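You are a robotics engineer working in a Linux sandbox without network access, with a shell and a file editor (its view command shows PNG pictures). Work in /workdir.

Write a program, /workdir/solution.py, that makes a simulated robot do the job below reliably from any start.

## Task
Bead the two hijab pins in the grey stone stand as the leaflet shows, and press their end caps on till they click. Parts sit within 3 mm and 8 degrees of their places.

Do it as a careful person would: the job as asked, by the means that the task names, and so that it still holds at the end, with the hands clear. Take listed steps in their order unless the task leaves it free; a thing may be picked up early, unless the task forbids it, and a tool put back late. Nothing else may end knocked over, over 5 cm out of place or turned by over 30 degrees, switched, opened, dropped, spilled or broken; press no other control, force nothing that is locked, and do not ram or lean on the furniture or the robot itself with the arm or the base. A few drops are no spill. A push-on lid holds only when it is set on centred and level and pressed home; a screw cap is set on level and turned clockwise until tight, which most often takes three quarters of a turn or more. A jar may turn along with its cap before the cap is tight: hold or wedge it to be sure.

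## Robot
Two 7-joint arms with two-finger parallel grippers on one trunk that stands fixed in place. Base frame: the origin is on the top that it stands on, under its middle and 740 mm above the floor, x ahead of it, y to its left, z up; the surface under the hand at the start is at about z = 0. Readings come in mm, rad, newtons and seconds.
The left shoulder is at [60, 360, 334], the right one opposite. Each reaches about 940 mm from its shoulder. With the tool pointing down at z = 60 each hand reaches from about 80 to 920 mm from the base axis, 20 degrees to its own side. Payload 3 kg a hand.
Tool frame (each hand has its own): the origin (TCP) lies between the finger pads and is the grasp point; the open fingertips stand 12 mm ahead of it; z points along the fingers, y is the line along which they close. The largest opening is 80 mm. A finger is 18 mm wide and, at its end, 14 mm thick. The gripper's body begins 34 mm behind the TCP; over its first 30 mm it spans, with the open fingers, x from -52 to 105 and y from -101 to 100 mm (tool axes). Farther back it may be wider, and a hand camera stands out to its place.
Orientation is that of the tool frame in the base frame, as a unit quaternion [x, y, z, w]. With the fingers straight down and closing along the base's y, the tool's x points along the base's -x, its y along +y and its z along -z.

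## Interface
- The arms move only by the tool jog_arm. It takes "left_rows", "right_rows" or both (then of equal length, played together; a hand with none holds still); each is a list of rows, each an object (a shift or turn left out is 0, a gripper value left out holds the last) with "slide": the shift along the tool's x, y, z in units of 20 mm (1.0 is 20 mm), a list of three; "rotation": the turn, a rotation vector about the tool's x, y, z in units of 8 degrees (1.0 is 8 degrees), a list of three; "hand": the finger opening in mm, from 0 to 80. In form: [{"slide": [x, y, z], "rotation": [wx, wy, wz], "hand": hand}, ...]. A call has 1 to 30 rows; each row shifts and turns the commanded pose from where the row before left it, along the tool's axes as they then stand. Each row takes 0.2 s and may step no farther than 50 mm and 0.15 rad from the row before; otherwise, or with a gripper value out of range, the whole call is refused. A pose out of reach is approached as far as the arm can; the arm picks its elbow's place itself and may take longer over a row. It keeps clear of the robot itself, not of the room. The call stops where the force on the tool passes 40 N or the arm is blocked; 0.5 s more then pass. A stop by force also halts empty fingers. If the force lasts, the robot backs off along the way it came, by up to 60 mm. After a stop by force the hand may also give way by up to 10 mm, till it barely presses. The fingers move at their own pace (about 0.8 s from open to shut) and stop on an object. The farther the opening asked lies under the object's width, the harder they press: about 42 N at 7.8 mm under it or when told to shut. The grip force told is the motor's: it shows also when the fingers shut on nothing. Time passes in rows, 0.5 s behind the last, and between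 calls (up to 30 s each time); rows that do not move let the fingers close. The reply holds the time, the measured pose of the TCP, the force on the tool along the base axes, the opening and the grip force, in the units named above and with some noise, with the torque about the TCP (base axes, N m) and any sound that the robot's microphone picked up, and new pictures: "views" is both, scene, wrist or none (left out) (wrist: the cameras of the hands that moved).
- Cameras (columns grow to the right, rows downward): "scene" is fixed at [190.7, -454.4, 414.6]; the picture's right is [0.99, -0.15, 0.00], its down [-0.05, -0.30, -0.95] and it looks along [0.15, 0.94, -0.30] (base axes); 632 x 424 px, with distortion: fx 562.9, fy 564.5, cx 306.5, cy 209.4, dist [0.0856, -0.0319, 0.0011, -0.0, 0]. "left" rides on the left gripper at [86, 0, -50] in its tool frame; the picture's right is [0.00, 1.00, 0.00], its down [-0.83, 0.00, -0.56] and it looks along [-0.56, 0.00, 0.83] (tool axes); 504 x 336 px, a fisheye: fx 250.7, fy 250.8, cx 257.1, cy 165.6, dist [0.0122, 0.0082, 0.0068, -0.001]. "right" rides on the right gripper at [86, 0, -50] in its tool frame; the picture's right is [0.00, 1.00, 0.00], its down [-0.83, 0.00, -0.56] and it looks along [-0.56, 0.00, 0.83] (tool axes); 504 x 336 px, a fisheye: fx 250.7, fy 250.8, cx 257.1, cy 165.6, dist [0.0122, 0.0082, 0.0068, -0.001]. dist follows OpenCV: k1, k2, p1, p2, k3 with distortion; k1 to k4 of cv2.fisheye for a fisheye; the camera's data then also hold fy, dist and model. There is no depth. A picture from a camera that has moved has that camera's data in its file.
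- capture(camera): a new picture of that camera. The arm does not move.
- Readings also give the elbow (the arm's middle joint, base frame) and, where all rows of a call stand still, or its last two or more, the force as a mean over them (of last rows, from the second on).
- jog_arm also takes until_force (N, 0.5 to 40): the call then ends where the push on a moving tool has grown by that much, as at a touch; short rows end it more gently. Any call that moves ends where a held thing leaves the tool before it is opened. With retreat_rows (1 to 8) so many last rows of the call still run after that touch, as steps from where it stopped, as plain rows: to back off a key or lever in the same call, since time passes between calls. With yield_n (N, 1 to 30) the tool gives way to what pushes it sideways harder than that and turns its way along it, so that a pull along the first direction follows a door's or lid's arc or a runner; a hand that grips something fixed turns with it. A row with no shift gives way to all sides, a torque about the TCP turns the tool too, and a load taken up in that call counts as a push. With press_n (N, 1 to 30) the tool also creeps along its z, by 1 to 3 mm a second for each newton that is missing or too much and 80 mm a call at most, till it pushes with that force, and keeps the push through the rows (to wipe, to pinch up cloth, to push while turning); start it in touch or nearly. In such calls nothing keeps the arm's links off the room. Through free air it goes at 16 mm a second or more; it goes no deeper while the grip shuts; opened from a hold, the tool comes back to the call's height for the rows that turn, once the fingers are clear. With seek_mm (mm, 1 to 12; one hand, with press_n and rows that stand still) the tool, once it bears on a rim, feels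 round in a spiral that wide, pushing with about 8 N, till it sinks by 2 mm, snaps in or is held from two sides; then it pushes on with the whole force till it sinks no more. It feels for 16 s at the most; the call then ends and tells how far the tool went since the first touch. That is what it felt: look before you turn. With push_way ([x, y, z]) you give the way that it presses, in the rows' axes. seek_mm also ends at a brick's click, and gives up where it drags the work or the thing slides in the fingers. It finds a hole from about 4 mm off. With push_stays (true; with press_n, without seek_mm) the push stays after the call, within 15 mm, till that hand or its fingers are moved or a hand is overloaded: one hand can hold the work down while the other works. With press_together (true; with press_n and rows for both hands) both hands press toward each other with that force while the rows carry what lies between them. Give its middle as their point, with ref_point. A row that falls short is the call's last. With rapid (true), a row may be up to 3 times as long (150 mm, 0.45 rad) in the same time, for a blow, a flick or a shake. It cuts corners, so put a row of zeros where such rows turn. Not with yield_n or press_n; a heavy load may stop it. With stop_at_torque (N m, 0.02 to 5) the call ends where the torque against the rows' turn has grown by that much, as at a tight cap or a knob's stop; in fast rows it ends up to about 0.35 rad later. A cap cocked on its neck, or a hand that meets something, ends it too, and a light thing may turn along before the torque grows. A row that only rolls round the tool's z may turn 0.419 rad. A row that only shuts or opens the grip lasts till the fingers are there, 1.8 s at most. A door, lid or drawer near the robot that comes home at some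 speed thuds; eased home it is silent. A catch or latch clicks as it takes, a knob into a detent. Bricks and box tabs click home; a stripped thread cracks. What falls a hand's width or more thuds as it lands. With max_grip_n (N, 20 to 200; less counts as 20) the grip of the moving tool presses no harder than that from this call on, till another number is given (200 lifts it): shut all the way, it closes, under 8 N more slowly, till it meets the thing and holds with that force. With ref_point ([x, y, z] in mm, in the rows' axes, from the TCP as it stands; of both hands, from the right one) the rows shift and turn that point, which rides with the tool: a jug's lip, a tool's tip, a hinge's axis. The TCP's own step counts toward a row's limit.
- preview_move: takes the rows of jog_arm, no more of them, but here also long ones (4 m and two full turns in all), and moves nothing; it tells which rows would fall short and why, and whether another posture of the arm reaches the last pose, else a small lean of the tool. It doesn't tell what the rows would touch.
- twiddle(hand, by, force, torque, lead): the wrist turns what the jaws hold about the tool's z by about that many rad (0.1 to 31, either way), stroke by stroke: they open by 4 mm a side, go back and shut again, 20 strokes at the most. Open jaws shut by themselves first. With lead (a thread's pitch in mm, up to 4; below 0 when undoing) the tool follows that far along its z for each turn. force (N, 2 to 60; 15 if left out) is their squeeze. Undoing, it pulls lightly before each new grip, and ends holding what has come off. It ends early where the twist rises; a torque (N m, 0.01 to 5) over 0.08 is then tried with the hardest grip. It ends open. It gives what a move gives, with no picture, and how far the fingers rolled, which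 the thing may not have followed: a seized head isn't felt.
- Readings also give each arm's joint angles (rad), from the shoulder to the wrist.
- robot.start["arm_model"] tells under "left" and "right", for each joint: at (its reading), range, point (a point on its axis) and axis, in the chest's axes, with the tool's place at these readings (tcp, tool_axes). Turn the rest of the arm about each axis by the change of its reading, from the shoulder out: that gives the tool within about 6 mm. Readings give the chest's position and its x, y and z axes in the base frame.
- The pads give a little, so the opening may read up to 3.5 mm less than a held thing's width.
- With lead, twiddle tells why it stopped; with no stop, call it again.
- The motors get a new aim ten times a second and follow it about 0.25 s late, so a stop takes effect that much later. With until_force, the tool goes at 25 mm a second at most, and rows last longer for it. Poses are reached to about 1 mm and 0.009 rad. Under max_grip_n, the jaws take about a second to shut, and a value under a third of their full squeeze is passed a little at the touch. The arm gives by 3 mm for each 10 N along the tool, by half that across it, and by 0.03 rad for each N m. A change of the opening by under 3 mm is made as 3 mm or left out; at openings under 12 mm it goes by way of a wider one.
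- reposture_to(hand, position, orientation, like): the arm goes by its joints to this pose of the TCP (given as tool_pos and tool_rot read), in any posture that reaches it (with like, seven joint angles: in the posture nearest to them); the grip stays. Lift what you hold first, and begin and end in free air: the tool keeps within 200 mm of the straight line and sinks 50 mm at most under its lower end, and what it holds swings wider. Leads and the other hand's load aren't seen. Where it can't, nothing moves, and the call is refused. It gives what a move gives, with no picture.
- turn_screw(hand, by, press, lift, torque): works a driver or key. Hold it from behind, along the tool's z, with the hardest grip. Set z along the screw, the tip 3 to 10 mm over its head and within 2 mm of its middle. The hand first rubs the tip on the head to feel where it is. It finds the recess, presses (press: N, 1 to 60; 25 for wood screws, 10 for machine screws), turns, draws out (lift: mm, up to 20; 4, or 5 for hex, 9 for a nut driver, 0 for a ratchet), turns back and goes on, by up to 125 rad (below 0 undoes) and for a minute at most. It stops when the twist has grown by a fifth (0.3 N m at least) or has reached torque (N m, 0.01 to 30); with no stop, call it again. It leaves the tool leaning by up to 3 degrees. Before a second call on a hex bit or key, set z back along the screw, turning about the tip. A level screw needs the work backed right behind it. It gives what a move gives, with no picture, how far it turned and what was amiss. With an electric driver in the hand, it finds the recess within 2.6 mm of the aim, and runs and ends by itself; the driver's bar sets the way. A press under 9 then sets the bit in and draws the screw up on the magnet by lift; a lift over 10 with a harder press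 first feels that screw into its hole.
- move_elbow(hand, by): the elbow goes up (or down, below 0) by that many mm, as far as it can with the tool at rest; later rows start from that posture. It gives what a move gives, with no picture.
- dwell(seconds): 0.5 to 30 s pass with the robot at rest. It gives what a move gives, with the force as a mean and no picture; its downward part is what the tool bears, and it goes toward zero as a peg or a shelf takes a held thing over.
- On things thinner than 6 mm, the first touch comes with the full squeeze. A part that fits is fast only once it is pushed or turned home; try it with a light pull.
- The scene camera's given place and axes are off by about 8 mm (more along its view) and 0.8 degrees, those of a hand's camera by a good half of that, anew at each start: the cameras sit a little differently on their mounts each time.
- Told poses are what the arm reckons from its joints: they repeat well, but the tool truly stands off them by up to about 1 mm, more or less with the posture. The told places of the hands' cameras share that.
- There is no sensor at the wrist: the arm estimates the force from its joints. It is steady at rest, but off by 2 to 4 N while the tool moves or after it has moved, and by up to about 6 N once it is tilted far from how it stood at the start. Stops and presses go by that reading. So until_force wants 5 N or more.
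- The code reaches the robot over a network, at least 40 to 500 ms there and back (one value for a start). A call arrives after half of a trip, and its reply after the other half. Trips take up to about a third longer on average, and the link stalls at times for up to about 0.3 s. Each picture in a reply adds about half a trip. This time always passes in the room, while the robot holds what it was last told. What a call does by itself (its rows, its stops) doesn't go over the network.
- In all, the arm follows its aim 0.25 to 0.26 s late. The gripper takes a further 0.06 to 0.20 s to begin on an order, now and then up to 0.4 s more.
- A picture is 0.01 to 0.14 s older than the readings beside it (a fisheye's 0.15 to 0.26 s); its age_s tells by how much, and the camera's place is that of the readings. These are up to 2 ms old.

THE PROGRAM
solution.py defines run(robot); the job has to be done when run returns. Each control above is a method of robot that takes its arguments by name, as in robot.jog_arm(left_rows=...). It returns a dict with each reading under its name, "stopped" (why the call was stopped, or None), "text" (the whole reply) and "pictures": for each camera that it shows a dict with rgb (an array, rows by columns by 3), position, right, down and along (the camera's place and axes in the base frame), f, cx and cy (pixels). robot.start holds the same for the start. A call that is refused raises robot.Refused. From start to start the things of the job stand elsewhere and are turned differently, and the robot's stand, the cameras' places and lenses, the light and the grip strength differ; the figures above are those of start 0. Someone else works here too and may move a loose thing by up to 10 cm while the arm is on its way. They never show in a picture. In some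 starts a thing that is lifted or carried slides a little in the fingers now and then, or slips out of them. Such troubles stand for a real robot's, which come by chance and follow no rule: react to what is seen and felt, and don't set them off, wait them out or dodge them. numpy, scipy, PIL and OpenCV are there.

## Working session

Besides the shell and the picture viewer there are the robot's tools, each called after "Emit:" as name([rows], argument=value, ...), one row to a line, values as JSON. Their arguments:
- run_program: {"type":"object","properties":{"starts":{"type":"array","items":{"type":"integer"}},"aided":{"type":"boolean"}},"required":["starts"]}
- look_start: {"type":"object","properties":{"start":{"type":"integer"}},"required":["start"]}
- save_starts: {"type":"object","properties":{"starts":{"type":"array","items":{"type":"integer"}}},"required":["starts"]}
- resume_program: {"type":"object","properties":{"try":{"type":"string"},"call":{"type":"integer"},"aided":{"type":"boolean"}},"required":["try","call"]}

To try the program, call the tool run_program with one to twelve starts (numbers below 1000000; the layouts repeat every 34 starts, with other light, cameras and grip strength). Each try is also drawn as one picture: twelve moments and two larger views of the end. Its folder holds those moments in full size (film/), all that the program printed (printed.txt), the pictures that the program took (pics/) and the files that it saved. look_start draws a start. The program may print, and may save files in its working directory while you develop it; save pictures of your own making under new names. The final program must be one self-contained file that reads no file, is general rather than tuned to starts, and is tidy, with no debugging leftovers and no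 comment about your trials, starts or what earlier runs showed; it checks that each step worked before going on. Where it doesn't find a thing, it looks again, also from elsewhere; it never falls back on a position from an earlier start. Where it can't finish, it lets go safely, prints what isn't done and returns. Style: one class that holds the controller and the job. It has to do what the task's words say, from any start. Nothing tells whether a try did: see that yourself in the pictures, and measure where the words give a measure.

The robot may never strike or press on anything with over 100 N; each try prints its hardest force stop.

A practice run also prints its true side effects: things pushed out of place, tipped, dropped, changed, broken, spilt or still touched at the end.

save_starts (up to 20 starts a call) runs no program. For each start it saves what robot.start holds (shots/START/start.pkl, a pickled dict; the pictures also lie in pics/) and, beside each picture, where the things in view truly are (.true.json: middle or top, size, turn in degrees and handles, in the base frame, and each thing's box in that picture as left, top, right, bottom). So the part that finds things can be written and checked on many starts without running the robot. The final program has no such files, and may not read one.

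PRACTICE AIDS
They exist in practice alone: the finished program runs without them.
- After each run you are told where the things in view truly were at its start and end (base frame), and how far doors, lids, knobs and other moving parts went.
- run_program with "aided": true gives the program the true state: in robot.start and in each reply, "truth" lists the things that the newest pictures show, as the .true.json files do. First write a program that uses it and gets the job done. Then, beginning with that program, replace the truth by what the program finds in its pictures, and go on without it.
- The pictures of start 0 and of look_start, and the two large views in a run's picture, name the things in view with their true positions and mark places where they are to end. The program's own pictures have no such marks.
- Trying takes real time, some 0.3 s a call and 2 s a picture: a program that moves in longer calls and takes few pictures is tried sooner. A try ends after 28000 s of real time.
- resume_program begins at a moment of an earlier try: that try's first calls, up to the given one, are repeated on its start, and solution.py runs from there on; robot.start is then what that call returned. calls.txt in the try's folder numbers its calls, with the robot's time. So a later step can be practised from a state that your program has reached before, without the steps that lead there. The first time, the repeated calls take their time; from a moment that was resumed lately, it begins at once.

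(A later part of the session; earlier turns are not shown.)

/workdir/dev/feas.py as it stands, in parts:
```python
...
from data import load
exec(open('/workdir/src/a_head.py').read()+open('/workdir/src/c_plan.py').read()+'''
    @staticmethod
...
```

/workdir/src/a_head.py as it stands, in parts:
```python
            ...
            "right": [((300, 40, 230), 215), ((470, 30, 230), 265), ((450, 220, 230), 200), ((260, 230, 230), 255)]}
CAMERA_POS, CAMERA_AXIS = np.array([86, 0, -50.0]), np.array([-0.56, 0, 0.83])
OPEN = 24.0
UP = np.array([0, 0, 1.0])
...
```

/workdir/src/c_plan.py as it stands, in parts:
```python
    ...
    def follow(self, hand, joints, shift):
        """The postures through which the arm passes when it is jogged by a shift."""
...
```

```bash
cd /workdir; cat src/c_plan.py src/d_move.py
```

```text
    # ------------------------------------------------------------------ kinematics

    @staticmethod
    def forward(hand, joints):
        """Tool position, tool rotation and link frames for one posture or many."""
        q = np.moveaxis(joints * SIGN[hand], -1, 0)
        swivel = turn("z", q[0])
        upper = swivel @ turn("y", q[1]) @ turn("z", q[2])
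        lower = upper @ turn("y", q[3])
        roll = lower @ turn("z", q[4])
        bend = roll @ turn("y", q[5])
        elbow = SHOULDER[hand] + upper @ UPPER_ARM
        wrist = elbow + lower @ FOREARM
        shoulder = np.broadcast_to(SHOULDER[hand], elbow.shape)
        frames = [(shoulder, turn("z", 0 * q[0])), (shoulder, swivel), (shoulder, upper),
                  (elbow, lower), (wrist, roll), (wrist, bend)]
        return wrist + bend @ WRIST, bend @ turn("z", q[6]), frames

    @staticmethod
    def inverse(hand, pos, rot, count=90):
        """Elbow-up postures that reach a pose, swept over the last joint."""
        q7 = np.linspace(LOW[6], HIGH[6], count) * SIGN[hand][6]
        bend = rot @ turn("z", -q7)
        reach = pos - bend @ WRIST - SHOULDER[hand]
        a, b = np.linalg.norm(UPPER_ARM), np.linalg.norm(FOREARM)
        found = []
        with np.errstate(invalid="ignore", divide="ignore"):
            q4 = (np.arccos(((reach ** 2).sum(1) - a * a - b * b) / (2 * a * b))
                  + np.arcsin(UPPER_ARM[0] / a) - np.arcsin(FOREARM[0] / b))
            span = turn("y", -q4) @ UPPER_ARM + FOREARM
            x, _, z = np.einsum("nij,ni->jn", bend, reach)
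            for side in (1, -1):
                q6 = (np.arctan2(-x, z) + side * np.arccos(span[:, 2] / np.hypot(x, z)) + 1.5) % (2 * np.pi) - 1.5
                roll = bend @ turn("y", -q6)
                u, v, _ = np.einsum("nij,ni->jn", roll, reach)
                q5 = np.arctan2(-v / span[:, 0], u / span[:, 0])
                upper = roll @ turn("z", -q5) @ turn("y", -q4)
                for s in (1, -1):
                    found.append(np.stack([np.arctan2(s * upper[:, 1, 2], s * upper[:, 0, 2]),
                                           s * np.arccos(upper[:, 2, 2]),
                                           np.arctan2(s * upper[:, 2, 1], -s * upper[:, 2, 0]), q4, q5, q6, q7], -1))
            q = np.concatenate(found) * SIGN[hand]
            return q[np.all((q > LOW + 0.03) & (q < HIGH - 0.03), 1) & (abs(q[:, 2]) < 2) & (abs(q[:, 1]) < 1.6)]

    def follow(self, hand, joints, shift):
        """The postures through which the arm passes when it is jogged by a shift."""
        count = int(np.linalg.norm(shift) // 12) + 1
        path = [joints]
        for _ in range(count):
            pos, rot, _ = self.forward(hand, path[-1] + 1e-4 * np.eye(8, 7, -1))
            jacobian = np.c_[(pos[1:] - pos[0]) / 1000, Rotation.from_matrix(rot[1:] @ rot[0].T).as_rotvec()].T / 1e-4
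            path.append(path[-1] + np.linalg.pinv(jacobian) @ np.r_[shift / count / 1000, 0, 0, 0])

    # ------------------------------------------------------------------ keeping clear

    @staticmethod
    def placed(spheres, pos, rot):
        centres = pos[..., None, :] + spheres[:, :3] @ np.swapaxes(rot, -1, -2)
        return np.concatenate([centres, np.broadcast_to(spheres[:, 3:], centres.shape[:-1] + (1,))], -1)

    @staticmethod
    def gripper(*gaps):
        finger = np.concatenate([FINGER + (0, gap / 2, 0, 0) for gap in gaps])
        return np.r_[PALM, finger, finger * (1, -1, 1, 1)]

    def body(self, hand, joints, tool):
        """Spheres of an arm, link by link, with those of the tool last."""
        pos, rot, frames = self.forward(hand, joints)
        mirror = (1, SIGN[hand][0], 1, 1)
        return [self.placed(link * mirror, *frame) for link, frame in zip(LINKS, frames)] + [self.placed(tool, pos, rot)]

    def obstacles(self, without=()):
        """Everything known to stand on the table, as solids."""
        out = list(self.room)
        if self.board is not None:
            out.append(solid(self.board.pos, np.array(self.board.size) * (0.5, 0.5, 1), turn("z", self.board.yaw), 1, 12))
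        for box in (self.stand, self.block):
            if box is not None:
                half = np.array(box.size) / 2
                out.append(solid(box.pos + half[2] * UP, half + 1, turn("z", box.yaw)))
        for part in self.parts:
            if part.pos is None or any(part is other for other in without):
                continue
            if part.kind == "pin":
                reach = PIN_LENGTH[part.colour] / 2
                middle = part.pos + part.axis * (reach - PIN_BELOW_COLLAR)
                rot = np.c_[self.fan(part.axis, 4)[:2].T, part.axis]
                out.append(solid(middle, (0, 0, reach + 6), rot, radius=8))
            else:
                out.append(solid(part.pos, (0, 0, 7), radius=9))
        return np.array(out)

    @staticmethod
    def clearance(spheres, solids):
        """Least weighted distance from each set of spheres to the solids."""
        least = np.full(spheres.shape[:-1], np.inf)
        for s in solids:
            d = abs((spheres[..., :3] - s[:3]) @ s[6:15].reshape(3, 3)) - s[3:6]
            beside = np.hypot(np.maximum(d[..., 0], 0), np.maximum(d[..., 1], 0)) - s[15]
            beside += np.minimum(np.maximum(d[..., 0], d[..., 1]), 0)
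            distance = np.hypot(np.maximum(beside, 0), np.maximum(d[..., 2], 0))
            distance += np.minimum(np.maximum(beside, d[..., 2]), 0)
            least = np.minimum(least, (distance - spheres[..., 3]) * s[16])
        return least.min(-1)

    def arm_clearance(self, hand, joints, tool, solids, other_joints):
        """For each posture, the room left to the solids, the arm's own links and the other arm."""
        other = HANDS[hand == "left"]
        base, *rest = self.body(other, other_joints, PALM)
        fixed = np.r_[base, np.concatenate(rest + [MAST]) + (0, 0, 0, 14)]
        links = self.body(hand, joints, tool)
        moving, front = np.concatenate(links[2:], 1), np.concatenate(links[4:], 1)
        back = np.concatenate([links[0], np.concatenate(links[1:3], 1) + (0, 0, 0, 8)], 1)
        apart = (cdist(moving[..., :3].reshape(-1, 3), fixed[:, :3]) - fixed[:, 3]).min(1)
        apart = (apart.reshape(moving.shape[:2]) - moving[..., 3]).min(1)
        own = [(cdist(a[:, :3], b[:, :3]) - a[:, 3:] - b[:, 3]).min() for a, b in zip(front, back)]
        return np.min([self.clearance(np.concatenate(links[2:-1], 1), solids) - 6,
                       self.clearance(links[-1], solids), apart, own], 0)

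    # ------------------------------------------------------------------ planning

    @staticmethod
    def strain(q):
        """How ill a posture suits fine work: near joint limits, twisted or stretched."""
        slack = np.minimum(q - LOW, HIGH - q) / (0.4, 0.4, 0.4, 0.15, 0.4, 0.4, 0.3)
        return ((np.maximum(1 - slack, 0) ** 2).sum(-1) + 0.15 * (abs(q[..., 2]) + abs(q[..., 4]))
                + 1.5 * np.maximum(1.1 - q[..., 3], 0))

    def parked(self, hand):
        pos, heading, tilt = PARK[hand]
        q = self.inverse(hand, np.array(pos), stance(heading, tilt))
        return q[self.strain(q).argmin()]

    def approach(self, hand, point, tilt, hold, rise, gaps=(OPEN,), without=(), headings=range(0, 360, 10)):
        """The best stance for bringing the tool's point hold straight down onto a point, or None."""
        solids, tool = self.obstacles(without), self.gripper(*gaps)
        other = self.parked(HANDS[hand == "left"])
        headings = np.array([h for h in headings if not any(
            hand == b[0] and tilt == b[1] and abs((h - b[2] + 180) % 360 - 180) < 25
            and np.linalg.norm(point - b[3]) < 15 for b in self.barred)], float)
        rots = stance(headings, tilt)
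        tcps = point - rots @ hold
        room = self.clearance(self.placed(tool, tcps, rots), solids)
        options = []
        for k in np.nonzero(room > 0)[0]:
            q = self.inverse(hand, tcps[k], rots[k])
            cost = self.strain(q) + 0.04 * abs(q - self.joints(hand)).sum(1) + 2 * max(1 - room[k] / 20, 0) ** 2
            options += [(c, k, posture) for c, posture in zip(cost, q)]
        options.sort(key=lambda option: option[0])
        best = None
        for first in range(0, len(options), 60):
            batch = options[first:first + 60]
            free = self.arm_clearance(hand, np.array([o[2] for o in batch]), PALM, solids, other)
            for (cost, k, q), space in zip(batch, free):
                if space <= 0 or (best and cost + max(1 - space / 25, 0) ** 2 >= best.cost):
                    continue
                path = self.follow(hand, q, rise * UP)
                space = self.arm_clearance(hand, path, PALM, solids, other).min()
                cost += max(1 - space / 25, 0) ** 2 + self.strain(path).max() - self.strain(q)
                smooth = abs(np.diff(path, axis=0)).max() < 0.15
                within = np.all((path > LOW + 0.02) & (path < HIGH - 0.02))
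                if space > 0 and smooth and within and (best is None or cost < best.cost):
                    best = SimpleNamespace(hand=hand, heading=headings[k], tilt=tilt, rot=rots[k], hold=hold,
                                           point=point, rise=rise, gap=max(gaps), above=path[-1], cost=cost)
            if best and best.cost < batch[-1][0]:
                break
        return best

    @staticmethod
    def pinch(tilt, depth):
        """Where between the pads a point lies that is depth above the fingers' lowest corner."""
        sin, cos = np.sin(np.radians(tilt)), np.cos(np.radians(tilt))
        x = -np.clip(tilt / 5.5, -6, 6)
        return np.array([x, 0, 12 - (depth - (9 - abs(x)) * abs(sin)) / cos])

    def load(self, hand):
        """Spheres of the hand as it is now, with what it carries."""
        tool = self.gripper(self.gap(hand))
        if self.held is None or self.held.hand != hand:
            return tool
        reach = np.linspace(-PIN_BELOW_COLLAR, 50, 9) if self.held.part.kind == "pin" else np.zeros(1)
        return np.r_[tool, np.c_[self.held.pos + np.outer(reach, self.held.axis), np.full(len(reach), 8)]]

    def route(self, hand, goal):
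        """Postures that lead clear of everything to a goal, joined by straight lines in joint space."""
        start, tool, other = self.joints(hand), self.load(hand), self.joints(HANDS[hand == "left"])
        solids = self.obstacles([self.held.part] if self.held else [])
        solids[:, 16] = 1

        def room(q):
            return self.arm_clearance(hand, q, tool, solids, other)

        ends = np.array([start, goal])
        given = room(ends) - 1.5

        def free(a, b):
            q = np.linspace(a, b, int(abs(b - a).max() / 0.025) + 2)
            return np.all(room(q) >= np.minimum(14, (given + 20 * cdist(q, ends)).min(1)))

        if free(start, goal):
            return ends
        rng = np.random.default_rng(len(self.barred))
        anchors = np.array([start, goal, self.parked(hand)])
        extra = np.concatenate(
            [self.follow(hand, q, shift)[3::4] for q in ends for shift in (190 * UP, (110, 0, 110), (0, -110, 110))]
            + [rng.dirichlet((1, 1, 0.6), 70) @ anchors + 0.25 * rng.normal(size=(70, 7)), anchors[2:]])
        extra = extra[np.all((extra > LOW + 0.05) & (extra < HIGH - 0.05), 1)]
        nodes = np.r_[ends, extra[room(extra) > 5]]
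        tools = self.forward(hand, nodes)[0]
        length = cdist(nodes, nodes) + cdist(tools, tools) / 150 + 0.3
        length[0, 1] = length[1, 0] = np.inf
        cleared = set()
        for _ in range(250):
            before = dijkstra(length, indices=1, return_predecessors=True)[1]
            if before[0] < 0:
                break
            path = [0]
            while path[-1] != 1:
                path.append(before[path[-1]])
            for a, b in zip(path, path[1:]):
                if (a, b) not in cleared and not free(nodes[a], nodes[b]):
                    length[a, b] = length[b, a] = np.inf
                    break
                cleared.add((a, b))
            else:
                return nodes[path]
        raise Setback(f"no clear way for the {hand} arm")

    # ------------------------------------------------------------------ moving

    def joints(self, hand):
        return np.array(self.state[f"{hand}_joint angles"])

    def pose(self, hand):
        return np.array(self.state[f"{hand}_tool_pos"]), Rotation.from_quat(self.state[f"{hand}_tool_rot"]).as_matrix()

    def gap(self, hand):
        return self.state[f"{hand}_finger_gap"]

    def check_grip(self):
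        """Notice a part that has left the fingers."""
        held = self.held
        if held and (self.gap(held.hand) < held.gap / 2 or "left the" in (self.state["stopped"] or "")):
            self.held, held.part.pos, held.part.box = None, None, None
            held.part.last_seen = flat(self.pose(held.hand)[0])
            raise Setback(f"the {held.part.colour} {held.part.kind} slipped from the fingers")

    def travel(self, hand, goal):
        """Take an arm to a posture, with the other arm out of the way."""
        other = HANDS[hand == "left"]
        rest = self.parked(other)
        if np.linalg.norm(self.forward(other, rest)[0] - self.pose(other)[0]) > 30:
            self.swing(other, rest)
        self.swing(hand, goal)

    def swing(self, hand, goal):
        path = self.route(hand, goal)
        for a, b in zip(path, path[1:]):
            for q in np.linspace(a, b, int(abs(b - a).max() / 1.1) + 2)[1:]:
                pos, rot, _ = self.forward(hand, q)
                try:
                    self.state = self.robot.reposture_to(hand=hand, position=pos.tolist(), like=q.tolist(),
                                                         orientation=Rotation.from_matrix(rot).as_quat().tolist())
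                except self.robot.Refused as refusal:
                    raise Setback(f"the {hand} arm refused a move: {refusal}")
                self.check_grip()
                if self.state["stopped"] or abs(self.joints(hand) - q).max() > 0.3:
                    raise Setback(f"the {hand} arm did not get through: {self.state['stopped']}")

    def jog(self, hand, pos, rot, step=30.0, touch=None):
        """Move in a straight line. With touch (N) it may end early, and tells whether it did."""
        here, now = self.pose(hand)
        twist = Rotation.from_matrix(now.T @ rot).as_rotvec()
        count = int(min(max(np.linalg.norm(pos - here) / step, np.linalg.norm(twist) / 0.1), 29)) + 1
        rows = [{"slide": ((pos - here) @ now @ Rotation.from_rotvec(twist * k / count).as_matrix() / count / 20).tolist(),
                 "rotation": (np.degrees(twist) / count / 8).tolist()} for k in range(count)]
        self.state = self.robot.jog_arm(**{f"{hand}_rows": rows}, **({"until_force": touch} if touch else {}))
        self.check_grip()
        if touch and self.state["stopped"]:
            return True
        if self.state["stopped"] or np.linalg.norm(self.pose(hand)[0] - pos) > 5:
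            raise Setback(f"the {hand} hand fell short: {self.state['stopped']}")
        return False

    def settle(self, hand, pos, rot, within):
        """Creep onto a pose until the joints' friction leaves no more than a given error."""
        for _ in range(6):
            if np.linalg.norm(self.pose(hand)[0] - pos) <= within:
                break
            self.jog(hand, pos, rot)

    def can_shift(self, hand, shift):
        path = self.follow(hand, self.joints(hand), shift)
        room = self.arm_clearance(hand, path, self.load(hand), self.obstacles([self.held.part] if self.held else []),
                                  self.joints(HANDS[hand == "left"]))
        return np.all((path[1:] > LOW + 0.015) & (path[1:] < HIGH - 0.015)) and room.min() > min(room[0] - 1, 3)

    def fingers(self, hand, gap):
        if gap == 0 or abs(self.gap(hand) - gap) > 2:
            self.state = self.robot.jog_arm(**{f"{hand}_rows": [{"hand": float(gap)}]})

    def hover(self, plan):
        """Go to the top of a planned approach."""
        if self.held is None:
            self.fingers(plan.hand, plan.gap)
        try:
            self.travel(plan.hand, plan.above)
        except Setback:
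            self.bar(plan)
            raise

    def bar(self, plan):
        self.barred.append((plan.hand, plan.tilt, plan.heading, plan.point))

    def two_looks(self, hand):
        """Pictures from a little to either side of where the hand is."""
        pos, rot = self.pose(hand)
        views = []
        for side in (1, -1):
            for shift in (side * 22 * rot[:, 1], side * 10 * rot[:, 1], 0 * UP):
                if self.can_shift(hand, pos + shift - self.pose(hand)[0]):
                    self.jog(hand, pos + shift, rot)
                    break
            views.append(self.look(hand))
        return views

    def look_at(self, point, distance, hands, count):
        """Pictures of a point from a few different sides."""
        hold = CAMERA_POS + distance * CAMERA_AXIS
        for hand in hands:
            views, headings = [], np.arange(0, 360, 15)
            for tilt in (30, 15, 40, 25, 5):
                plan = self.approach(hand, point, tilt, hold, 5, headings=headings)
                if plan and len(views) < count:
                    self.hover(plan)
                    views.append(self.look(hand))
                    headings = headings[abs((headings - plan.heading + 180) % 360 - 180) > 35]
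            if views:
                return views
        return []
```

```bash
cd /workdir; cat src/e_know.py
```

```text
    # ------------------------------------------------------------------ knowing where things are

    def survey(self, variant=0):
        """Look over the whole table with both hands and take stock."""
        views = []
        for hand, lookouts in LOOKOUTS.items():
            for pos, heading in lookouts:
                pos = np.array(pos) + (-45 * (variant % 2), 25 * (variant % 3), 15 * (variant // 2))
                plan = self.approach(hand, pos, 30, 0 * UP, 1, (80,), headings=heading + np.arange(-20, 21, 10) - 25 * variant)
                if plan:
                    self.hover(plan)
                    views.append(self.look(hand))
        if not self.marks:
            self.balance(views)
        hits = [hit for view in views for hit in self.discs(view, 7, 7, 1.6, True)]
        if not self.marks:
            for reach in (13, 6):
                self.marks = [mark for mark in self.gather(hits, views, 7, reach) if len(mark.sightings) > 3]
                self.calibrate()
            self.marks = []
        self.find_room(views)
        self.board = self.find_box(BOARD, views) or self.board
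        self.take_box("stand", self.find_box(STAND, views))
        self.take_box("block", self.find_box(BLOCK, views))
        self.identify(hits, views)
        self.calibrate()

    def take_box(self, name, box):
        """Adopt a box as found; the pins in it, and what is on them, go with it."""
        if box is None:
            raise Setback(f"the {name} is not in sight")
        old = getattr(self, name)
        if old is not None and name == "block" and any(pin.box != name for pin in self.pins.values()):
            box.yaw += np.pi * (np.cos(box.yaw - old.yaw) < 0) * all(pin.box != name for pin in self.pins.values())
        setattr(self, name, box)
        for part in self.parts:
            if old is None and name == "block" and part.kind == "pin":
                part.box = name
            if part.box == name:
                part.pos = self.seat(box, part.metal) + (0 if part.kind == "pin" else part.pos[2] - box.size[2]) * UP

    def note_rings(self, box, views):
        """Add a box's rings, as these views show them, to the marks that calibrate the cameras."""
        for metal in PIN_LENGTH:
            centre = self.seat(box, metal)
            mark = next((m for m in self.marks if np.linalg.norm(m.pos - centre) < 4), None)
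            if mark is None:
                mark = SimpleNamespace(pos=centre, height=box.size[2] + RING_RISE, doubt=0.3, blur=0.3, sightings=[])
                self.marks.append(mark)
            for view in views:
                if self.sees(view, centre + 12 * self.fan(UP, 4), 400).all():
                    found, score = self.search(lambda p: self.rim(view, p, box.ring), centre, (5, 5, 0))
                    if score > 0.33:
                        mark.sightings.append(self.sighting(view, found))

    def tune(self, hand):
        """Before a hand's first fine work, calibrate its camera close up on the boxes' rings."""
        if hand in self.tuned:
            return
        for box in (self.stand, self.block):
            self.note_rings(box, self.look_at(box.pos + box.size[2] * UP, 175, [hand], 2))
        self.calibrate()
        self.tuned.add(hand)

    def unlikeness(self, part, look):
        expected = np.array(LOOKS[part.colour])
        hue = 0.07 + 0.13 * np.hypot(*expected[1:3])
        return (((look - expected) / (0.25, hue, hue, 0.11)) ** 2).sum()

    def identify(self, hits, views):
        """Match the patches seen on the table to the loose beads and caps."""
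        solids = np.r_[self.obstacles(self.parts)[1:], [solid(flat(s), (0, 0, 99), radius=78) for s in SHOULDER.values()]]
        found = []
        for mark in self.gather(hits, views, 7, 6):
            if self.clearance(np.r_[mark.pos[:2], 14, 0][None], solids) < 4:
                continue
            near = sorted((view for view, _ in mark.sightings), key=lambda v: np.linalg.norm(v.pos - mark.pos))[:4]
            fits = {kind: self.search(lambda p: sum(self.part_score(v, kind, p, UP + 0 * p) for v in near) / len(near),
                                      mark.pos, (3, 3, 4), 5, 96) for kind in HEIGHT}
            pos, score = max(fits.values(), key=lambda fit: fit[1])
            found.append(SimpleNamespace(fits=fits, pos=pos, score=score, views=near, look=self.colour(near, pos, 4.6)))
        found = [a for a in found if not any(b.score > a.score and np.linalg.norm(a.pos - b.pos) < 11 for b in found)]
        loose = [p for p in self.parts if p.kind != "pin" and not p.done and not (self.held and self.held.part is p)]
        cost = np.full((len(loose), len(found) + len(loose)), 14.0)
        for i, part in enumerate(loose):
            known = part.pos is not None
            for j, patch in enumerate(found):
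                cost[i, j] = (self.unlikeness(part, patch.look) + 80 * max(0.36 - patch.score, 0)
                              + 3 * (known and np.linalg.norm(patch.pos - part.pos) > 10))
            if known and sum(self.sees(view, part.pos, 400) for view in views) < 2:
                cost[i, len(found):] = 1
        for i, j in zip(*linear_sum_assignment(cost)):
            part = loose[i]
            if j < len(found):
                pos = found[j].fits[part.kind][0]
                if part.pos is None or np.linalg.norm(pos - part.pos) > 5:
                    part.pos, part.axis, part.views = self.resting(part, pos, UP), UP, found[j].views
                    part.last_seen = part.pos
                    self.note_part(part, found[j].views)
            elif cost[i, j] > 1:
                part.pos = None

    def note_part(self, part, views):
        """Add a part that stands on the table or the board to the calibration marks."""
        mark = SimpleNamespace(pos=part.pos, height=part.pos[2], doubt=1.0, blur=0.5, sightings=[])
        for view in views:
            found, _ = self.search(lambda p: self.part_score(view, part.kind, p, UP + 0 * p), part.pos, (3, 3, 0), 5, 96)
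            mark.sightings.append(self.sighting(view, found))
        self.marks.append(mark)

    def level(self, point):
        """The height of the table, or the board, at a point."""
        if self.board is None:
            return 0.0
        inside = abs((point - self.board.pos) @ turn("z", self.board.yaw))[:2] < np.array(self.board.size[:2]) / 2
        return float(self.board.size[2] * inside.all())

    @staticmethod
    def underside(kind, axis):
        """How far a bead or cap reaches below its middle."""
        return (PROFILE[kind] @ (np.hypot(*axis[:2]), -axis[2])).max()

    def resting(self, part, pos, axis):
        """A measured place, with the height that the part must have there unless it is propped up."""
        lowest = self.underside(part.kind, axis)
        if 0.2 < abs(axis[2]) < 0.97:
            return flat(pos) + max(pos[2], lowest) * UP
        return flat(pos) + (self.level(pos) + lowest) * UP

    @staticmethod
    def leaning(lean):
        """Unit axes that lean from upright by vectors whose length is the angle."""
        angle = np.linalg.norm(lean, axis=-1, keepdims=True)
        return np.concatenate([np.sinc(angle / np.pi) * lean, np.cos(angle)], -1)

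    def inspect(self, part, views):
        """Measure a loose bead or cap close up; False if it is not where it was."""
        if not all(self.sees(view, part.pos) for view in views):
            views = [view for view in views if self.sees(view, part.pos)] or views

        def score(p, among):
            return sum(self.part_score(view, part.kind, p[:, :3], self.leaning(p[:, 3:])) for view in among) / len(among)

        start = np.r_[part.pos, 0, 0]
        upright, clarity = self.search(lambda p: score(p, views), start, (6, 6, 0, 0, 0))
        look = self.colour(views, upright[:3], 4.6)
        if clarity < 0.24 or self.unlikeness(part, look) > 25:
            return False
        among = views + part.views[:2]
        sweep = 1.7 if part.kind == "bead" else 3.0
        level, plain = self.search(lambda p: score(p, among), upright, (2, 2, 3, 0, 0))
        askew, better = self.search(lambda p: score(p, among), upright, (3, 3, 3, sweep, sweep), 12, 360)
        axis = self.leaning(askew[3:])
        if part.kind == "bead" and axis[2] < 0:
            axis = -axis
        if better > plain + 0.025 and axis[2] < 0.95:
            part.pos, part.axis = self.resting(part, askew[:3], axis), axis
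        else:
            start = np.r_[self.resting(part, level[:3], UP), 0, 0]
            part.pos, part.axis = self.search(lambda p: score(p, views), start, (3, 3, 0, 0, 0))[0][:3], UP
        part.last_seen = part.pos
        return True

    def hunt(self, part, hand):
        """Find a bead or cap again: round where it was last seen, then all over the table."""
        if part.last_seen is not None:
            views = self.look_at(flat(part.last_seen), 290, [hand, HANDS[hand == "left"]], 3)
            self.identify([hit for view in views for hit in self.discs(view, 7, 7, 1.6, True)], views)
        for variant in range(1, 4):
            if part.pos is None:
                self.survey(variant)
        if part.pos is None:
            raise Setback(f"the {part.colour} {part.kind} is not to be found")

    def confirm_box(self, name, views):
        """Make sure that a box still is where it was; if it is not, find it again."""
        box = getattr(self, name)
        pos, yaw, score = self.fit_box(box, views, 4)
        if score < 0.5 * box.score:
            if self.held:
                self.put_aside()
            self.survey()
            raise Setback(f"the {name} has been moved")
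        return SimpleNamespace(**{**vars(box), "pos": pos, "yaw": yaw})

    def find_tip(self, pin, views, near, bare):
        """The top of an upright pin whose last stretch, bare mm long, is in sight, and how clearly it shows."""
        depths = np.linspace(PIN_RADIUS, min(bare - 1.5, 25), 6)
        angles = np.radians([-60, -30, 0, 30, 60])

        def score(tips):
            total = 0
            for view in views:
                sight = unit(tips - self.camera(view)[0])
                side = unit(np.cross(sight, UP))[:, None]
                over = np.cross(side, sight[:, None])
                normals = np.concatenate([side.repeat(6, 1), -side.repeat(6, 1),
                                          over * np.cos(angles)[:, None] + side * np.sin(angles)[:, None]], 1)
                axis = tips[:, None] - np.r_[depths, depths, [PIN_RADIUS] * 5][:, None] * UP
                total = total + self.edges(view, axis + PIN_RADIUS * normals, normals).mean(1)
            return total / len(views)

        return self.search(score, near + (PIN_LENGTH[pin.colour] - PIN_BELOW_COLLAR) * UP, (2.5, 2.5, 0))

    def in_hand(self, views):
        """Where in the tool's frame the held bead or cap shows, its axis there, and how clearly."""
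        held = self.held
        pos, rot = self.pose(held.hand)
        ahead = unit(flat(rot[:, 0]))

        def placed(p):
            return held.pos + (np.outer(p[:, 0], ahead) + np.outer(p[:, 1], rot[:, 1])) @ rot, \
                turn("y", p[:, 2]) @ held.axis

        def score(p):
            centres, axes = placed(p)
            return sum(self.part_score(view, held.part.kind, pos + view.pos - views[-1].pos + centres @ rot.T,
                                       axes @ rot.T, rot[:, 1]) for view in views) / len(views)

        best, clarity = self.search(score, np.zeros(3), (5, 1.5, 0.3), 10)
        centres, axes = placed(best[None])
        return centres[0], axes[0], clarity
```

```bash
cd /workdir; cat src/f_job.py; cat dev/hook.py dev/mk.sh
```

```text
    # ------------------------------------------------------------------ handling

    def grasp(self, part, plan, point, width):
        """Come down on a point, close on the part, make sure of it and lift it."""
        hand, target = plan.hand, point - plan.rot @ plan.hold
        try:
            self.jog(hand, target + plan.rise * UP, plan.rot)
            self.jog(hand, target + 14 * UP, plan.rot)
            self.settle(hand, target + 14 * UP, plan.rot, 0.8)
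            if self.jog(hand, target, plan.rot, 3, touch=7) and self.pose(hand)[0][2] > target[2] + 1.5:
                raise Setback(f"the fingers met something over the {part.colour} {part.kind}")
            self.fingers(hand, 0)
            if not width - 3.5 < self.gap(hand) < width + 1.5 or self.gap(hand) < 1:
                raise Setback(f"the fingers did not close on the {part.colour} {part.kind}")
        except Setback:
            self.bar(plan)
            self.fingers(hand, plan.gap)
            raise
        pos, rot = self.pose(hand)
        self.held = SimpleNamespace(part=part, hand=hand, gap=self.gap(hand), tilt=plan.tilt,
                                    pos=(part.pos - pos) @ rot * (1, 0, 1), axis=part.axis @ rot)
        part.box = None
        self.jog(hand, pos + plan.rise * UP, plan.rot, 15)

    def release(self, plan):
        self.held = None
        self.fingers(plan.hand, OPEN)
        pos, rot = self.pose(plan.hand)
        self.jog(plan.hand, flat(pos) + (plan.point - plan.rot @ plan.hold + plan.rise)[2] * UP, rot, 15)

    def pick(self, part, plan):
        """Pick up a bead or cap; False if a close look calls for a new plan."""
        self.tune(plan.hand)
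        self.hover(plan)
        pos, axis = part.pos, part.axis
        if not self.inspect(part, self.two_looks(plan.hand)):
            part.pos = None
            return False
        if np.linalg.norm(part.pos - pos) > 3.5 or abs(part.axis @ axis) < 0.93:
            return False
        self.grasp(part, plan, part.pos, 2 * PROFILE[part.kind][:, 0].max())
        return True

    def pick_plan(self, part, hand, tilt, sweep=0.0, **options):
        depth = min(self.underside(part.kind, part.axis) - 1.3, 5.2)
        gaps = (80, 50, 15) if sweep else (OPEN,)
        return self.approach(hand, part.pos, tilt, self.pinch(tilt, depth) + (0, sweep, 0), 42, gaps, [part], **options)

    def fitting_plan(self, part, hand, tilt):
        """How a hand would bring a bead or cap down its pin."""
        pin = self.pins[part.metal]
        tip = PIN_LENGTH[pin.colour] - PIN_BELOW_COLLAR
        height = max(self.stack(pin) + HEIGHT[part.kind] / 2, tip - 22)
        hold = self.pinch(tilt, min(HEIGHT[part.kind] / 2 - 1.3, 5.2))
        return self.approach(hand, pin.pos + height * UP, tilt, hold, tip + 36 - height,
                             without=[p for p in self.parts if p.metal == part.metal and (p.done or p is part)])

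    def stack(self, pin):
        """How far over the stand a pin's collar and beads reach."""
        return COLLAR_HEIGHT + sum(HEIGHT["bead"] for p in self.parts if p.kind == "bead" and p.done and p.metal == pin.metal)

    def free_spots(self, part):
        """Open places on the table, the roomiest first."""
        spots = self.grid(0, 30)[8:18, 6:20].reshape(-1, 3)
        solids = self.obstacles([part])[1:]
        solids[:, 16] = np.where(solids[:, 5] < 10, 2.5, 1)
        room = self.clearance(np.c_[spots, 0 * spots[:, 0]][:, None], np.r_[solids, [
            solid(flat(s), (0, 0, 99), radius=150) for s in SHOULDER.values()]])
        order = np.argsort(np.linalg.norm(spots - (370, 250, 0), axis=1) / 8 - np.minimum(room, 110))
        return [spots[k] for k in order if room[k] > 35]

    def set_down_plan(self, part, hand, tilt, hold, axis, fittings=()):
        """Where to put a part down so that one of the fitting hands can take it from there."""
        corners = stance(0, tilt)[2] @ (FINGER[:6, :3] - hold).T
        height = max(self.underside(part.kind, axis), 1.2 - corners.min())
        for spot in self.free_spots(part)[:12:2]:
            plan = self.approach(hand, spot + height * UP, tilt, hold, 42, without=[part])
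            if plan and (not fittings or any(self.approach(f.hand, spot + 5 * UP, f.tilt, self.pinch(f.tilt, 3.7), 42,
                                                           without=[part]) for f in fittings[:3])):
                return plan
        return None

    def set_down(self, plan):
        part = self.held.part
        self.hover(plan)
        target = plan.point - plan.rot @ plan.hold
        self.jog(plan.hand, target + 12 * UP, plan.rot)
        self.jog(plan.hand, target, plan.rot, 2, touch=6)
        part.pos, part.axis, part.views = self.resting(part, plan.point, UP), UP, []
        part.last_seen = part.pos
        self.release(plan)

    def put_aside(self):
        """Put down the bead or cap in hand."""
        held = self.held
        plan = self.set_down_plan(held.part, held.hand, held.tilt, held.pos, stance(0, held.tilt) @ held.axis)
        if plan is None:
            raise Setback("there is no room to put a part down")
        self.set_down(plan)

    def relay(self, part, fittings):
        """Carry a part that lies askew, or out of the fitting hand's reach, to an open place and stand it up."""
        lean = np.degrees(np.arctan2(part.axis[1], part.axis[0]))
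        askew = part.axis[2] < 0.95
        along = {"headings": lean + np.array([0, -10, 10, -20, 20, 180, 170, 190, 160, 200])} if askew else {}
        for sweeps, options in (((0,), along), ((0,), {}), ((-29, 29), {})):
            picks = []
            for hand in HANDS:
                for tilt in (-27, -20, -10, 0, 10, 25, 35, 45, 50):
                    for plan in filter(None, (self.pick_plan(part, hand, tilt, s, **options) for s in sweeps)):
                        held = part.axis @ plan.rot
                        plan.later = min(range(-20, 46, 5), key=lambda t: abs(t - 20) / 4000 - (stance(0, t) @ held)[2])
                        plan.axis = stance(0, plan.later) @ held
                        picks.append((plan.cost + 12 * (1 - plan.axis[2]) + abs(tilt - 20) / 50, len(picks), plan))
            for _, _, plan in sorted(picks):
                put = self.set_down_plan(part, plan.hand, plan.later, plan.hold * (1, 0, 1), plan.axis, fittings)
                if put:
                    if self.pick(part, plan):
                        self.set_down(put)
                    return
        self.barred.clear()
        raise Setback(f"no hand can get at the {part.colour} {part.kind}")

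    def fetch(self, part):
        """Get a bead or cap into a hand that can fit it; returns how that hand will do so."""
        hand = "left"
        for _ in range(8):
            if part.pos is None:
                self.hunt(part, hand)
            fittings = [plan for hand in HANDS for tilt in (15, 25, 35, 45) if (plan := self.fitting_plan(part, hand, tilt))]
            for plan in fittings:
                plan.cost += abs(plan.tilt - 30) / 25 + 0.5 * (plan.hand not in self.tuned)
            fittings.sort(key=lambda plan: plan.cost)
            if not fittings:
                self.barred.clear()
                raise Setback(f"no hand can get at the {part.metal} pin")
            best = None
            for fitting in fittings if part.axis[2] > 0.95 else ():
                if fitting.cost < fittings[0].cost + 1.5 and (best is None or fitting.cost < best[0]):
                    pick = self.pick_plan(part, fitting.hand, fitting.tilt)
                    if pick and (best is None or pick.cost + fitting.cost < best[0]):
                        best = (pick.cost + fitting.cost, pick, fitting)
            if best is None:
                self.relay(part, fittings)
            else:
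                hand = best[1].hand
                if self.pick(part, best[1]):
                    return best[2]
        raise Setback(f"the {part.colour} {part.kind} could not be picked up")

    # ------------------------------------------------------------------ the job

    def lower_onto(self, plan, mouth, target, offsets, depth):
        """Lower the held part until its mouth (tool frame) is depth below a target, feeling round if it is stopped."""
        hand = plan.hand
        ahead, side = unit(flat(plan.rot[:, 0])), plan.rot[:, 1]
        for forward, sideways in offsets:
            aim = target + forward * ahead + sideways * side
            over = aim - plan.rot @ mouth + 3 * UP
            self.jog(hand, flat(over) + self.pose(hand)[0][2] * UP, plan.rot)
            self.jog(hand, over, plan.rot, 12)
            for _ in range(6):
                pos, rot = self.pose(hand)
                miss = flat(aim - pos - rot @ mouth)
                if np.linalg.norm(miss) < 0.25:
                    break
                self.jog(hand, pos + miss, rot)
            pos, rot = self.pose(hand)
            self.jog(hand, pos - (3 + depth) * UP, rot, 2, touch=5)
            if self.pose(hand)[0][2] < over[2] - 3 - 0.55 * depth:
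                return
            self.jog(hand, flat(self.pose(hand)[0]) + (over[2] + 2) * UP, rot)
        self.jog(hand, self.pose(hand)[0] + 15 * UP, plan.rot)
        raise Setback(f"the {self.held.part.colour} {self.held.part.kind} did not go on")

    def seat_pin(self, pin):
        """Move a pin from the block to its seat in the stand."""
        grip = (PIN_LENGTH[pin.colour] - PIN_BELOW_COLLAR - 19) * UP
        best = None
        for tilt in (25, 15, 35, 0, 45, -15, 60):
            for hand in HANDS:
                cost = abs(tilt - 25) / 25 + 0.5 * (hand not in self.tuned)
                if best and cost > best[0]:
                    continue
                take = self.approach(hand, pin.pos + grip, tilt, 0 * UP, 64, without=[pin])
                put = take and self.approach(hand, self.seat(self.stand, pin.metal) + grip, tilt, 0 * UP, 66, without=[pin])
                if put and (best is None or cost + take.cost + put.cost < best[0]):
                    best = (cost + take.cost + put.cost, take, put)
        if best is None:
            self.barred.clear()
            raise Setback(f"no hand can move the {pin.colour} pin")
        _, take, put = best
        hand = take.hand
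        self.tune(hand)
        self.hover(take)
        views = self.two_looks(hand)
        tip, _ = self.find_tip(pin, views, self.seat(self.confirm_box("block", views), pin.metal), 30)
        pin.pos = flat(tip) + pin.pos[2] * UP
        self.grasp(pin, take, pin.pos + grip, 2 * PIN_RADIUS)

        self.hover(put)
        seat = self.seat(self.confirm_box("stand", self.two_looks(hand)), pin.metal)
        point = self.held.pos - PIN_BELOW_COLLAR * self.held.axis
        self.lower_onto(put, point, seat, [(0, 0), *3 * circle(6), *6 * circle(10)], 12)
        pos, rot = self.pose(hand)
        home = pos[2] + seat[2] - (pos + rot @ self.held.pos)[2]
        self.jog(hand, flat(pos) + (home + 6) * UP, rot, 5, touch=8)
        self.jog(hand, flat(self.pose(hand)[0]) + (home - 3) * UP, rot, 1.5, touch=5)
        if self.pose(hand)[0][2] > home + 3:
            raise Setback(f"the {pin.colour} pin jammed in its seat")
        pin.pos, pin.box, pin.done = self.seat(self.stand, pin.metal), "stand", True
        self.release(put)
        if self.find_tip(pin, [self.look(hand)], seat, 30)[1] < 0.2:
            pin.pos, pin.box, pin.done = None, None, False
            raise Setback(f"the {pin.colour} pin is not in its seat")

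    def fit_part(self, part):
        """Thread a bead onto its pin, or press a cap onto it."""
        pin = self.pins[part.metal]
        plan = self.fetch(part)
        hand = plan.hand
        self.hover(plan)
        views = self.two_looks(hand)
        seat = self.seat(self.confirm_box("stand", views), part.metal)
        bare = PIN_LENGTH[pin.colour] - PIN_BELOW_COLLAR - self.stack(pin)
        tip, _ = self.find_tip(pin, views, seat, bare)
        centre, axis, _ = self.in_hand(views)
        mouth = centre - axis * HEIGHT[part.kind] / 2
        offsets = [(0, 0), (1.3, 0), (-1.3, 0), (0, 1.3), (0, -1.3), (2.6, 0), (-2.6, 0)]
        self.lower_onto(plan, mouth, tip, offsets, 7)
        rest = flat(tip) + (seat[2] + self.stack(pin) + HEIGHT[part.kind] / 2) * UP
        pos, rot = self.pose(hand)
        if part.kind == "bead":
            self.jog(hand, flat(pos) + (plan.point - rot @ centre + 1)[2] * UP, rot, 4, touch=8)
        else:
            self.press_cap(hand, flat(pos) + (rest - rot @ centre)[2] * UP)
        part.pos, part.axis, part.box, part.done = rest, UP, "stand", True
        self.release(plan)
        view = self.look(hand)
        found, clarity = self.search(lambda p: self.part_score(view, part.kind, p, UP + 0 * p), rest, (1.5, 1.5, 0))
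        self.colour([view], found, 4.6)

    def press_cap(self, hand, home):
        """Press the held cap straight down until it clicks."""
        for _ in range(5):
            if "click" in self.state["text"]:
                return
            pos, rot = self.pose(hand)
            self.jog(hand, pos - 4 * UP, rot, 0.5, touch=8)
        raise Setback("the cap did not click")

    def recover(self):
        """After a setback: hands up out of the work and empty."""
        for hand in HANDS:
            pos, rot = self.pose(hand)
            if pos[2] < 150 and self.can_shift(hand, 45 * UP):
                self.jog(hand, pos + 45 * UP, rot, 10, touch=15)
        if self.held and self.held.part.kind != "pin":
            self.put_aside()

    def attempt(self, step, *arguments):
        """Carry out a step, starting it afresh after a setback."""
        for tries in range(5):
            try:
                if tries:
                    self.recover()
                return step(*arguments)
            except Setback as setback:
                print(f"Setback: {setback}.")
        raise Setback("a step keeps failing")

    def work(self):
        self.attempt(self.survey)
        for part in self.parts:
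            self.attempt(self.seat_pin if part.kind == "pin" else self.fit_part, part)

    def run(self):
        try:
            self.work()
        except (Setback, self.robot.Refused) as trouble:
            print(f"Giving up: {trouble}.")
        for hand in HANDS:
            try:
                self.recover()
                self.swing(hand, self.parked(hand))
            except (Setback, self.robot.Refused) as trouble:
                print(f"While clearing away: {trouble}.")
        left = [f"{part.colour} {part.kind} ({part.metal})" for part in self.parts if not part.done]
        print("Not done: " + ", ".join(left) if left else "Both pins are beaded and capped.")


def run(robot):
    PinBeader(robot).run()


# ======== development only ========
import pickle as _pk, time as _tm, traceback as _tb
np.set_printoptions(precision=2, suppress=True, linewidth=220)
_LOG = open('log.txt', 'w'); _EV = []
def _f(a):
    if isinstance(a, SimpleNamespace):
        if hasattr(a, 'heading'): return f'<{a.hand[0]} t{a.tilt} h{a.heading:.0f} c{a.cost:.1f} p{a.point.round()} y{a.hold[1]:.0f}>'
        if hasattr(a, 'kind'): return f'<{a.colour} {a.kind} {None if a.pos is None else a.pos.round(1)} {a.axis.round(2) if a.axis[2]<.999 else ""}>'
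        if hasattr(a, 'yaw'): return f'<box {a.pos.round(1)} {np.degrees(a.yaw):.1f} s{a.score:.2f}>'
        return '<v>'
    if isinstance(a, (list, tuple)): return '(' + ' '.join(_f(x) for x in a[:4]) + ')'
    if isinstance(a, (float, np.floating)): return f'{a:.2f}'
    return str(a)
class _Robot:
    def __init__(s, r): s.r = r; s.start = r.start; s.Refused = r.Refused; s.n = 0; s.truth = r.start.get('truth'); s.t = 0
    def __getattr__(s, name):
        def call(**k):
            try: rep = getattr(s.r, name)(**k)
            except s.Refused as e: print('   REFUSED', name, e, file=_LOG); raise
            s.n += 1; s.t = rep.get('time_s', s.t)
            if rep.get('truth') and name == 'capture': s.truth = rep['truth']
            extra = [l[:170] for l in rep['text'].split('\n') if not l.startswith(('left_', 'right_', 'chest', 'time_s')) and 'allow a turn' not in l and 'so far' not in l and name != 'capture']
            h = k.get('hand') or ('left' if 'left_rows' in k else 'right')
            if name in ('jog_arm', 'reposture_to'): print(f'    .{s.n}', name[:3], h[0], np.array(rep[h + '_tool_pos']), 'F', rep[h + '_wrist_force'], 'g', rep[h + '_finger_gap'], k.get('until_force', ''), *extra, file=_LOG)
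            elif extra: print(f'    .{s.n}', name, *extra, file=_LOG)
            if name == 'capture': s.pic = rep['pictures'][k['camera']]
            return rep
        return call
def _near(s, p, names):
    T = [t for t in s.robot.truth or [] if t['name'] in names]
    if not T or p is None: return ''
    t = min(T, key=lambda t: np.linalg.norm(np.array(t['centre'][:2]) - p[:2]) + .3 * abs(t['centre'][2] - p[2])); return f" TRUE {t['centre']} tilt {t['tilt']}"
def _wrap(name, before=False, keep=False):
    fn = getattr(PinBeader, name)
    def w(s, *a, **k):
        if before: print(f'[{s.robot.n} {s.robot.t:.0f}s] >', name, *map(_f, a), file=_LOG, flush=True)
        pre = _pk.dumps(([_light(x) for x in a], s.mount, s.gain, s.held and {**vars(s.held), 'part': _light(s.held.part)}, {q: v for q, v in s.state.items() if q not in ('pictures', 'text', 'truth')}, s.board)) if keep else None
        r = fn(s, *a, **k); x = ''
        if name == 'inspect': x = _near(s, a[0].pos, ('bead', 'end cap'))
        if name == 'find_tip': x = _near(s, r[0], ('hijab pin',))
        if name == 'in_hand':
            p, R = s.pose(s.held.hand); x = f' was {s.held.pos} {s.held.axis} world {p + R @ r[0]} {R @ r[1]}' + _near(s, p + R @ r[0], ('bead', 'end cap'))
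        if name == 'calibrate': x = ' '.join(f'{m[:3]}{np.degrees(m[3:])}' for m in s.mount.values())
        if name in ('survey', 'identify'): x = ' '.join(_f(p) for p in s.parts) + _f([s.stand, s.block, s.board])
        if not before or x: print(f'[{s.robot.n}]  ', name, *[_f(q) for q in a[:1]], '->', _f(r), x, file=_LOG, flush=True)
        if keep: _EV.append((name, s.robot.n, pre, r, s.robot.truth))
        return r
    setattr(PinBeader, name, w)
def _light(x):
    if isinstance(x, list): return [_light(y) for y in x]
    if isinstance(x, SimpleNamespace) and hasattr(x, 'rgb'): return x.idx
    if isinstance(x, SimpleNamespace) and hasattr(x, 'views'): return SimpleNamespace(**{**vars(x), 'views': _light(x.views)})
    return x
_PICS = []; _look = PinBeader.look
def _lk(s, h):
    v = _look(s, h); v.idx = len(_PICS); _PICS.append((h, s.robot.pic, s.robot.truth, s.robot.n)); return v
PinBeader.look = _lk
for _n in ('survey', 'seat_pin', 'fit_part', 'relay', 'hunt', 'tune', 'pick', 'grasp', 'hover', 'set_down', 'lower_onto', 'recover', 'press_cap'): _wrap(_n, True)
for _n in ('inspect', 'find_tip', 'in_hand', 'confirm_box'): _wrap(_n, keep=True)
_wrap('calibrate')
_print = print
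def print(*a, **k):
    _print(*a, **k)
    if 'file' not in k: _print('!!', *a, file=_LOG, flush=True)
def run(robot):
    t = _tm.process_time(); b = PinBeader(_Robot(robot))
    try: b.run()
    except Exception: print(_tb.format_exc()[-900:])
    print('cpu %.0f' % (_tm.process_time() - t)); _LOG.flush()
    _pk.dump((_PICS, _EV, b.mount, b.gain), open('log.pkl', 'wb'))
cd /workdir; cat src/*.py > out/final.py; if [ "$1" = final ]; then cp out/final.py solution.py; else cat out/final.py dev/hook.py > solution.py; fi; python3 -m py_compile solution.py && wc -l solution.py
```

```bash
cd /workdir; python3 - <<'E'
import re
p='src/d_move.py'; s=open(p).read()
s=s.replace("[self.follow(hand, q, shift)[3::4] for q in ends for shift in (190 * UP, (110, 0, 110), (0, -110, 110))]",
"[self.follow(hand, q, shift)[3::4] for q in ends for shift in ESCAPES]")
open(p,'w').write(s)
p='src/a_head.py'; s=open(p).read()
s=s.replace("CAMERA_POS, CAMERA_AXIS =","ESCAPES = np.array([(0, 0, 190), (110, 0, 110), (0, -110, 110.0)])\nCAMERA_POS, CAMERA_AXIS =")
open(p,'w').write(s)
E
sh dev/mk.sh; tail -30 runs/016_start17/log.txt | cut -c1-220
```

```text
1384 solution.py
[53 65s] > grasp <gold pin [235.5  96.2  50. ] > <r t25 h330 c0.3 p[235.  95.  88.] y0> [235.53  96.16  88.  ] 2.80
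    .54 jog r [236.1  96.3 151.6] F [-2.2, 3.3, 2.1] g 23.8 
    .55 jog r [235.4  96.  101.6] F [1.0, 2.2, 1.3] g 23.8 
    .56 jog r [235.8  95.6  88.8] F [-0.5, 2.3, 2.2] g 23.8 7
    .57 jog r [235.7  95.6  89. ] F [-0.8, 1.8, 2.3] g 2.0 
    .58 jog r [235.5  96.  152.4] F [-1.2, 1.2, -0.7] g 2.0 
[58 71s] > hover <r t25 h210 c0.1 p[303. 288.  90.] y0>
!! 
  File "solution.py", line 1219, in seat_pin
    self.hover(put)
    ~~~~~~~~~~^^^^^
  File "solution.py", line 1351, in w
    r = fn(s, *a, **k); x = ''
  File "solution.py", line 761, in hover
    self.travel(plan.hand, plan.above)
    ~~~~~~~~~~~^^^^^^^^^^^^^^^^^^^^^^^
  File "solution.py", line 708, in travel
    self.swing(hand, goal)
    ~~~~~~~~~~^^^^^^^^^^^^
  File "solution.py", line 711, in swing
    path = self.route(hand, goal)
  File "solution.py", line 659, in route
    [self.follow(hand, q, shift)[3::4] for q in ends for shift in (190 * UP, (110, 0, 110), (0, -110, 110))]
     ~~~~~~~~~~~^^^^^^^^^^^^^^^^
  File "solution.py", line 505, in follow
    path.append(path[-1] + np.linalg.pinv(jacobian) @ np.r_[shift / count / 1000, 0, 0, 0])
                                                            ~~~~~~^~~~~~~
TypeError: unsupported operand type(s) for /: 'tuple' and 'int'

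!! cpu 11
```

Emit:
run_program(starts=[17], aided=true)

```text
start 17: the program ran to its end; ended at 380 s after 324 calls; force stops 0; side effects: none; picture: runs/017_start17/film.png
truly, at the start (base frame, mm): pin stand middle [277.0, 276.0, 26.0], turned -157.0 degrees; hijab pin middle [235.0, 95.0, 55.0], turned -88.0 degrees; bead middle [289.0, 174.0, 5.0], turned -117.0 degrees; bead middle [362.0, 423.0, 5.0], turned -46.0 degrees; bead middle [188.0, 231.0, 5.0], turned -39.0 degrees; bead middle [455.0, 155.0, 10.0], turned 134.0 degrees; hijab pin middle [283.0, 97.0, 50.0], turned -88.0 degrees; bead middle [326.0, 187.0, 5.0], turned -1.0 degrees; bead middle [423.0, 67.0, 5.0], turned -121.0 degrees; bead middle [500.0, 103.0, 5.0], turned -99.0 degrees; end cap middle [281.0, 349.0, 7.0], turned 115.0 degrees; end cap middle [415.0, 414.0, 7.0], turned -176.0 degrees; leaflet middle [636.0, 196.0, 133.0], turned -92.0 degrees; rolled hijab middle [387.0, -50.0, 46.0], turned -115.0 degrees; bead board middle [440.0, 238.0, 3.0], turned -91.0 degrees; rolled hijab middle [387.0, -130.0, 46.0], turned 44.0 degrees
truly, at the end (base frame, mm): pin stand middle [277.0, 276.0, 26.0], turned -157.0 degrees; hijab pin middle [303.0, 288.0, 57.0], turned 148.0 degrees; bead middle [303.0, 287.0, 66.0], turned 39.0 degrees; bead middle [303.0, 287.0, 76.0], turned -66.0 degrees; bead middle [188.0, 231.0, 5.0], turned -39.0 degrees; bead middle [455.0, 155.0, 10.0], turned 134.0 degrees; hijab pin middle [251.0, 265.0, 52.0], turned 109.0 degrees; bead middle [252.0, 266.0, 66.0], turned 138.0 degrees; bead middle [252.0, 265.0, 76.0], turned 92.0 degrees; bead middle [500.0, 103.0, 5.0], turned -99.0 degrees; end cap middle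 [281.0, 349.0, 7.0], turned 115.0 degrees; end cap middle [415.0, 414.0, 7.0], turned -176.0 degrees; rolled hijab middle [307.0, -130.0, 46.0], turned -23.0 degrees; rolled hijab middle [387.0, -130.0, 46.0], turned 44.0 degrees; rolled hijab middle [227.0, -130.0, 46.0], turned -90.0 degrees; rolled hijab middle [307.0, -50.0, 46.0], turned 178.0 degrees
Setback: the right hand fell short: None.
Setback: the right hand fell short: None.
Setback: the right hand fell short: None.
Setback: the right hand fell short: None.
Setback: the right hand fell short: None.
Giving up: a step keeps failing.
Not done: red bead (gold), black bead (silver), white bead (gold), gold cap (gold), silver cap (silver)
cpu 28
```

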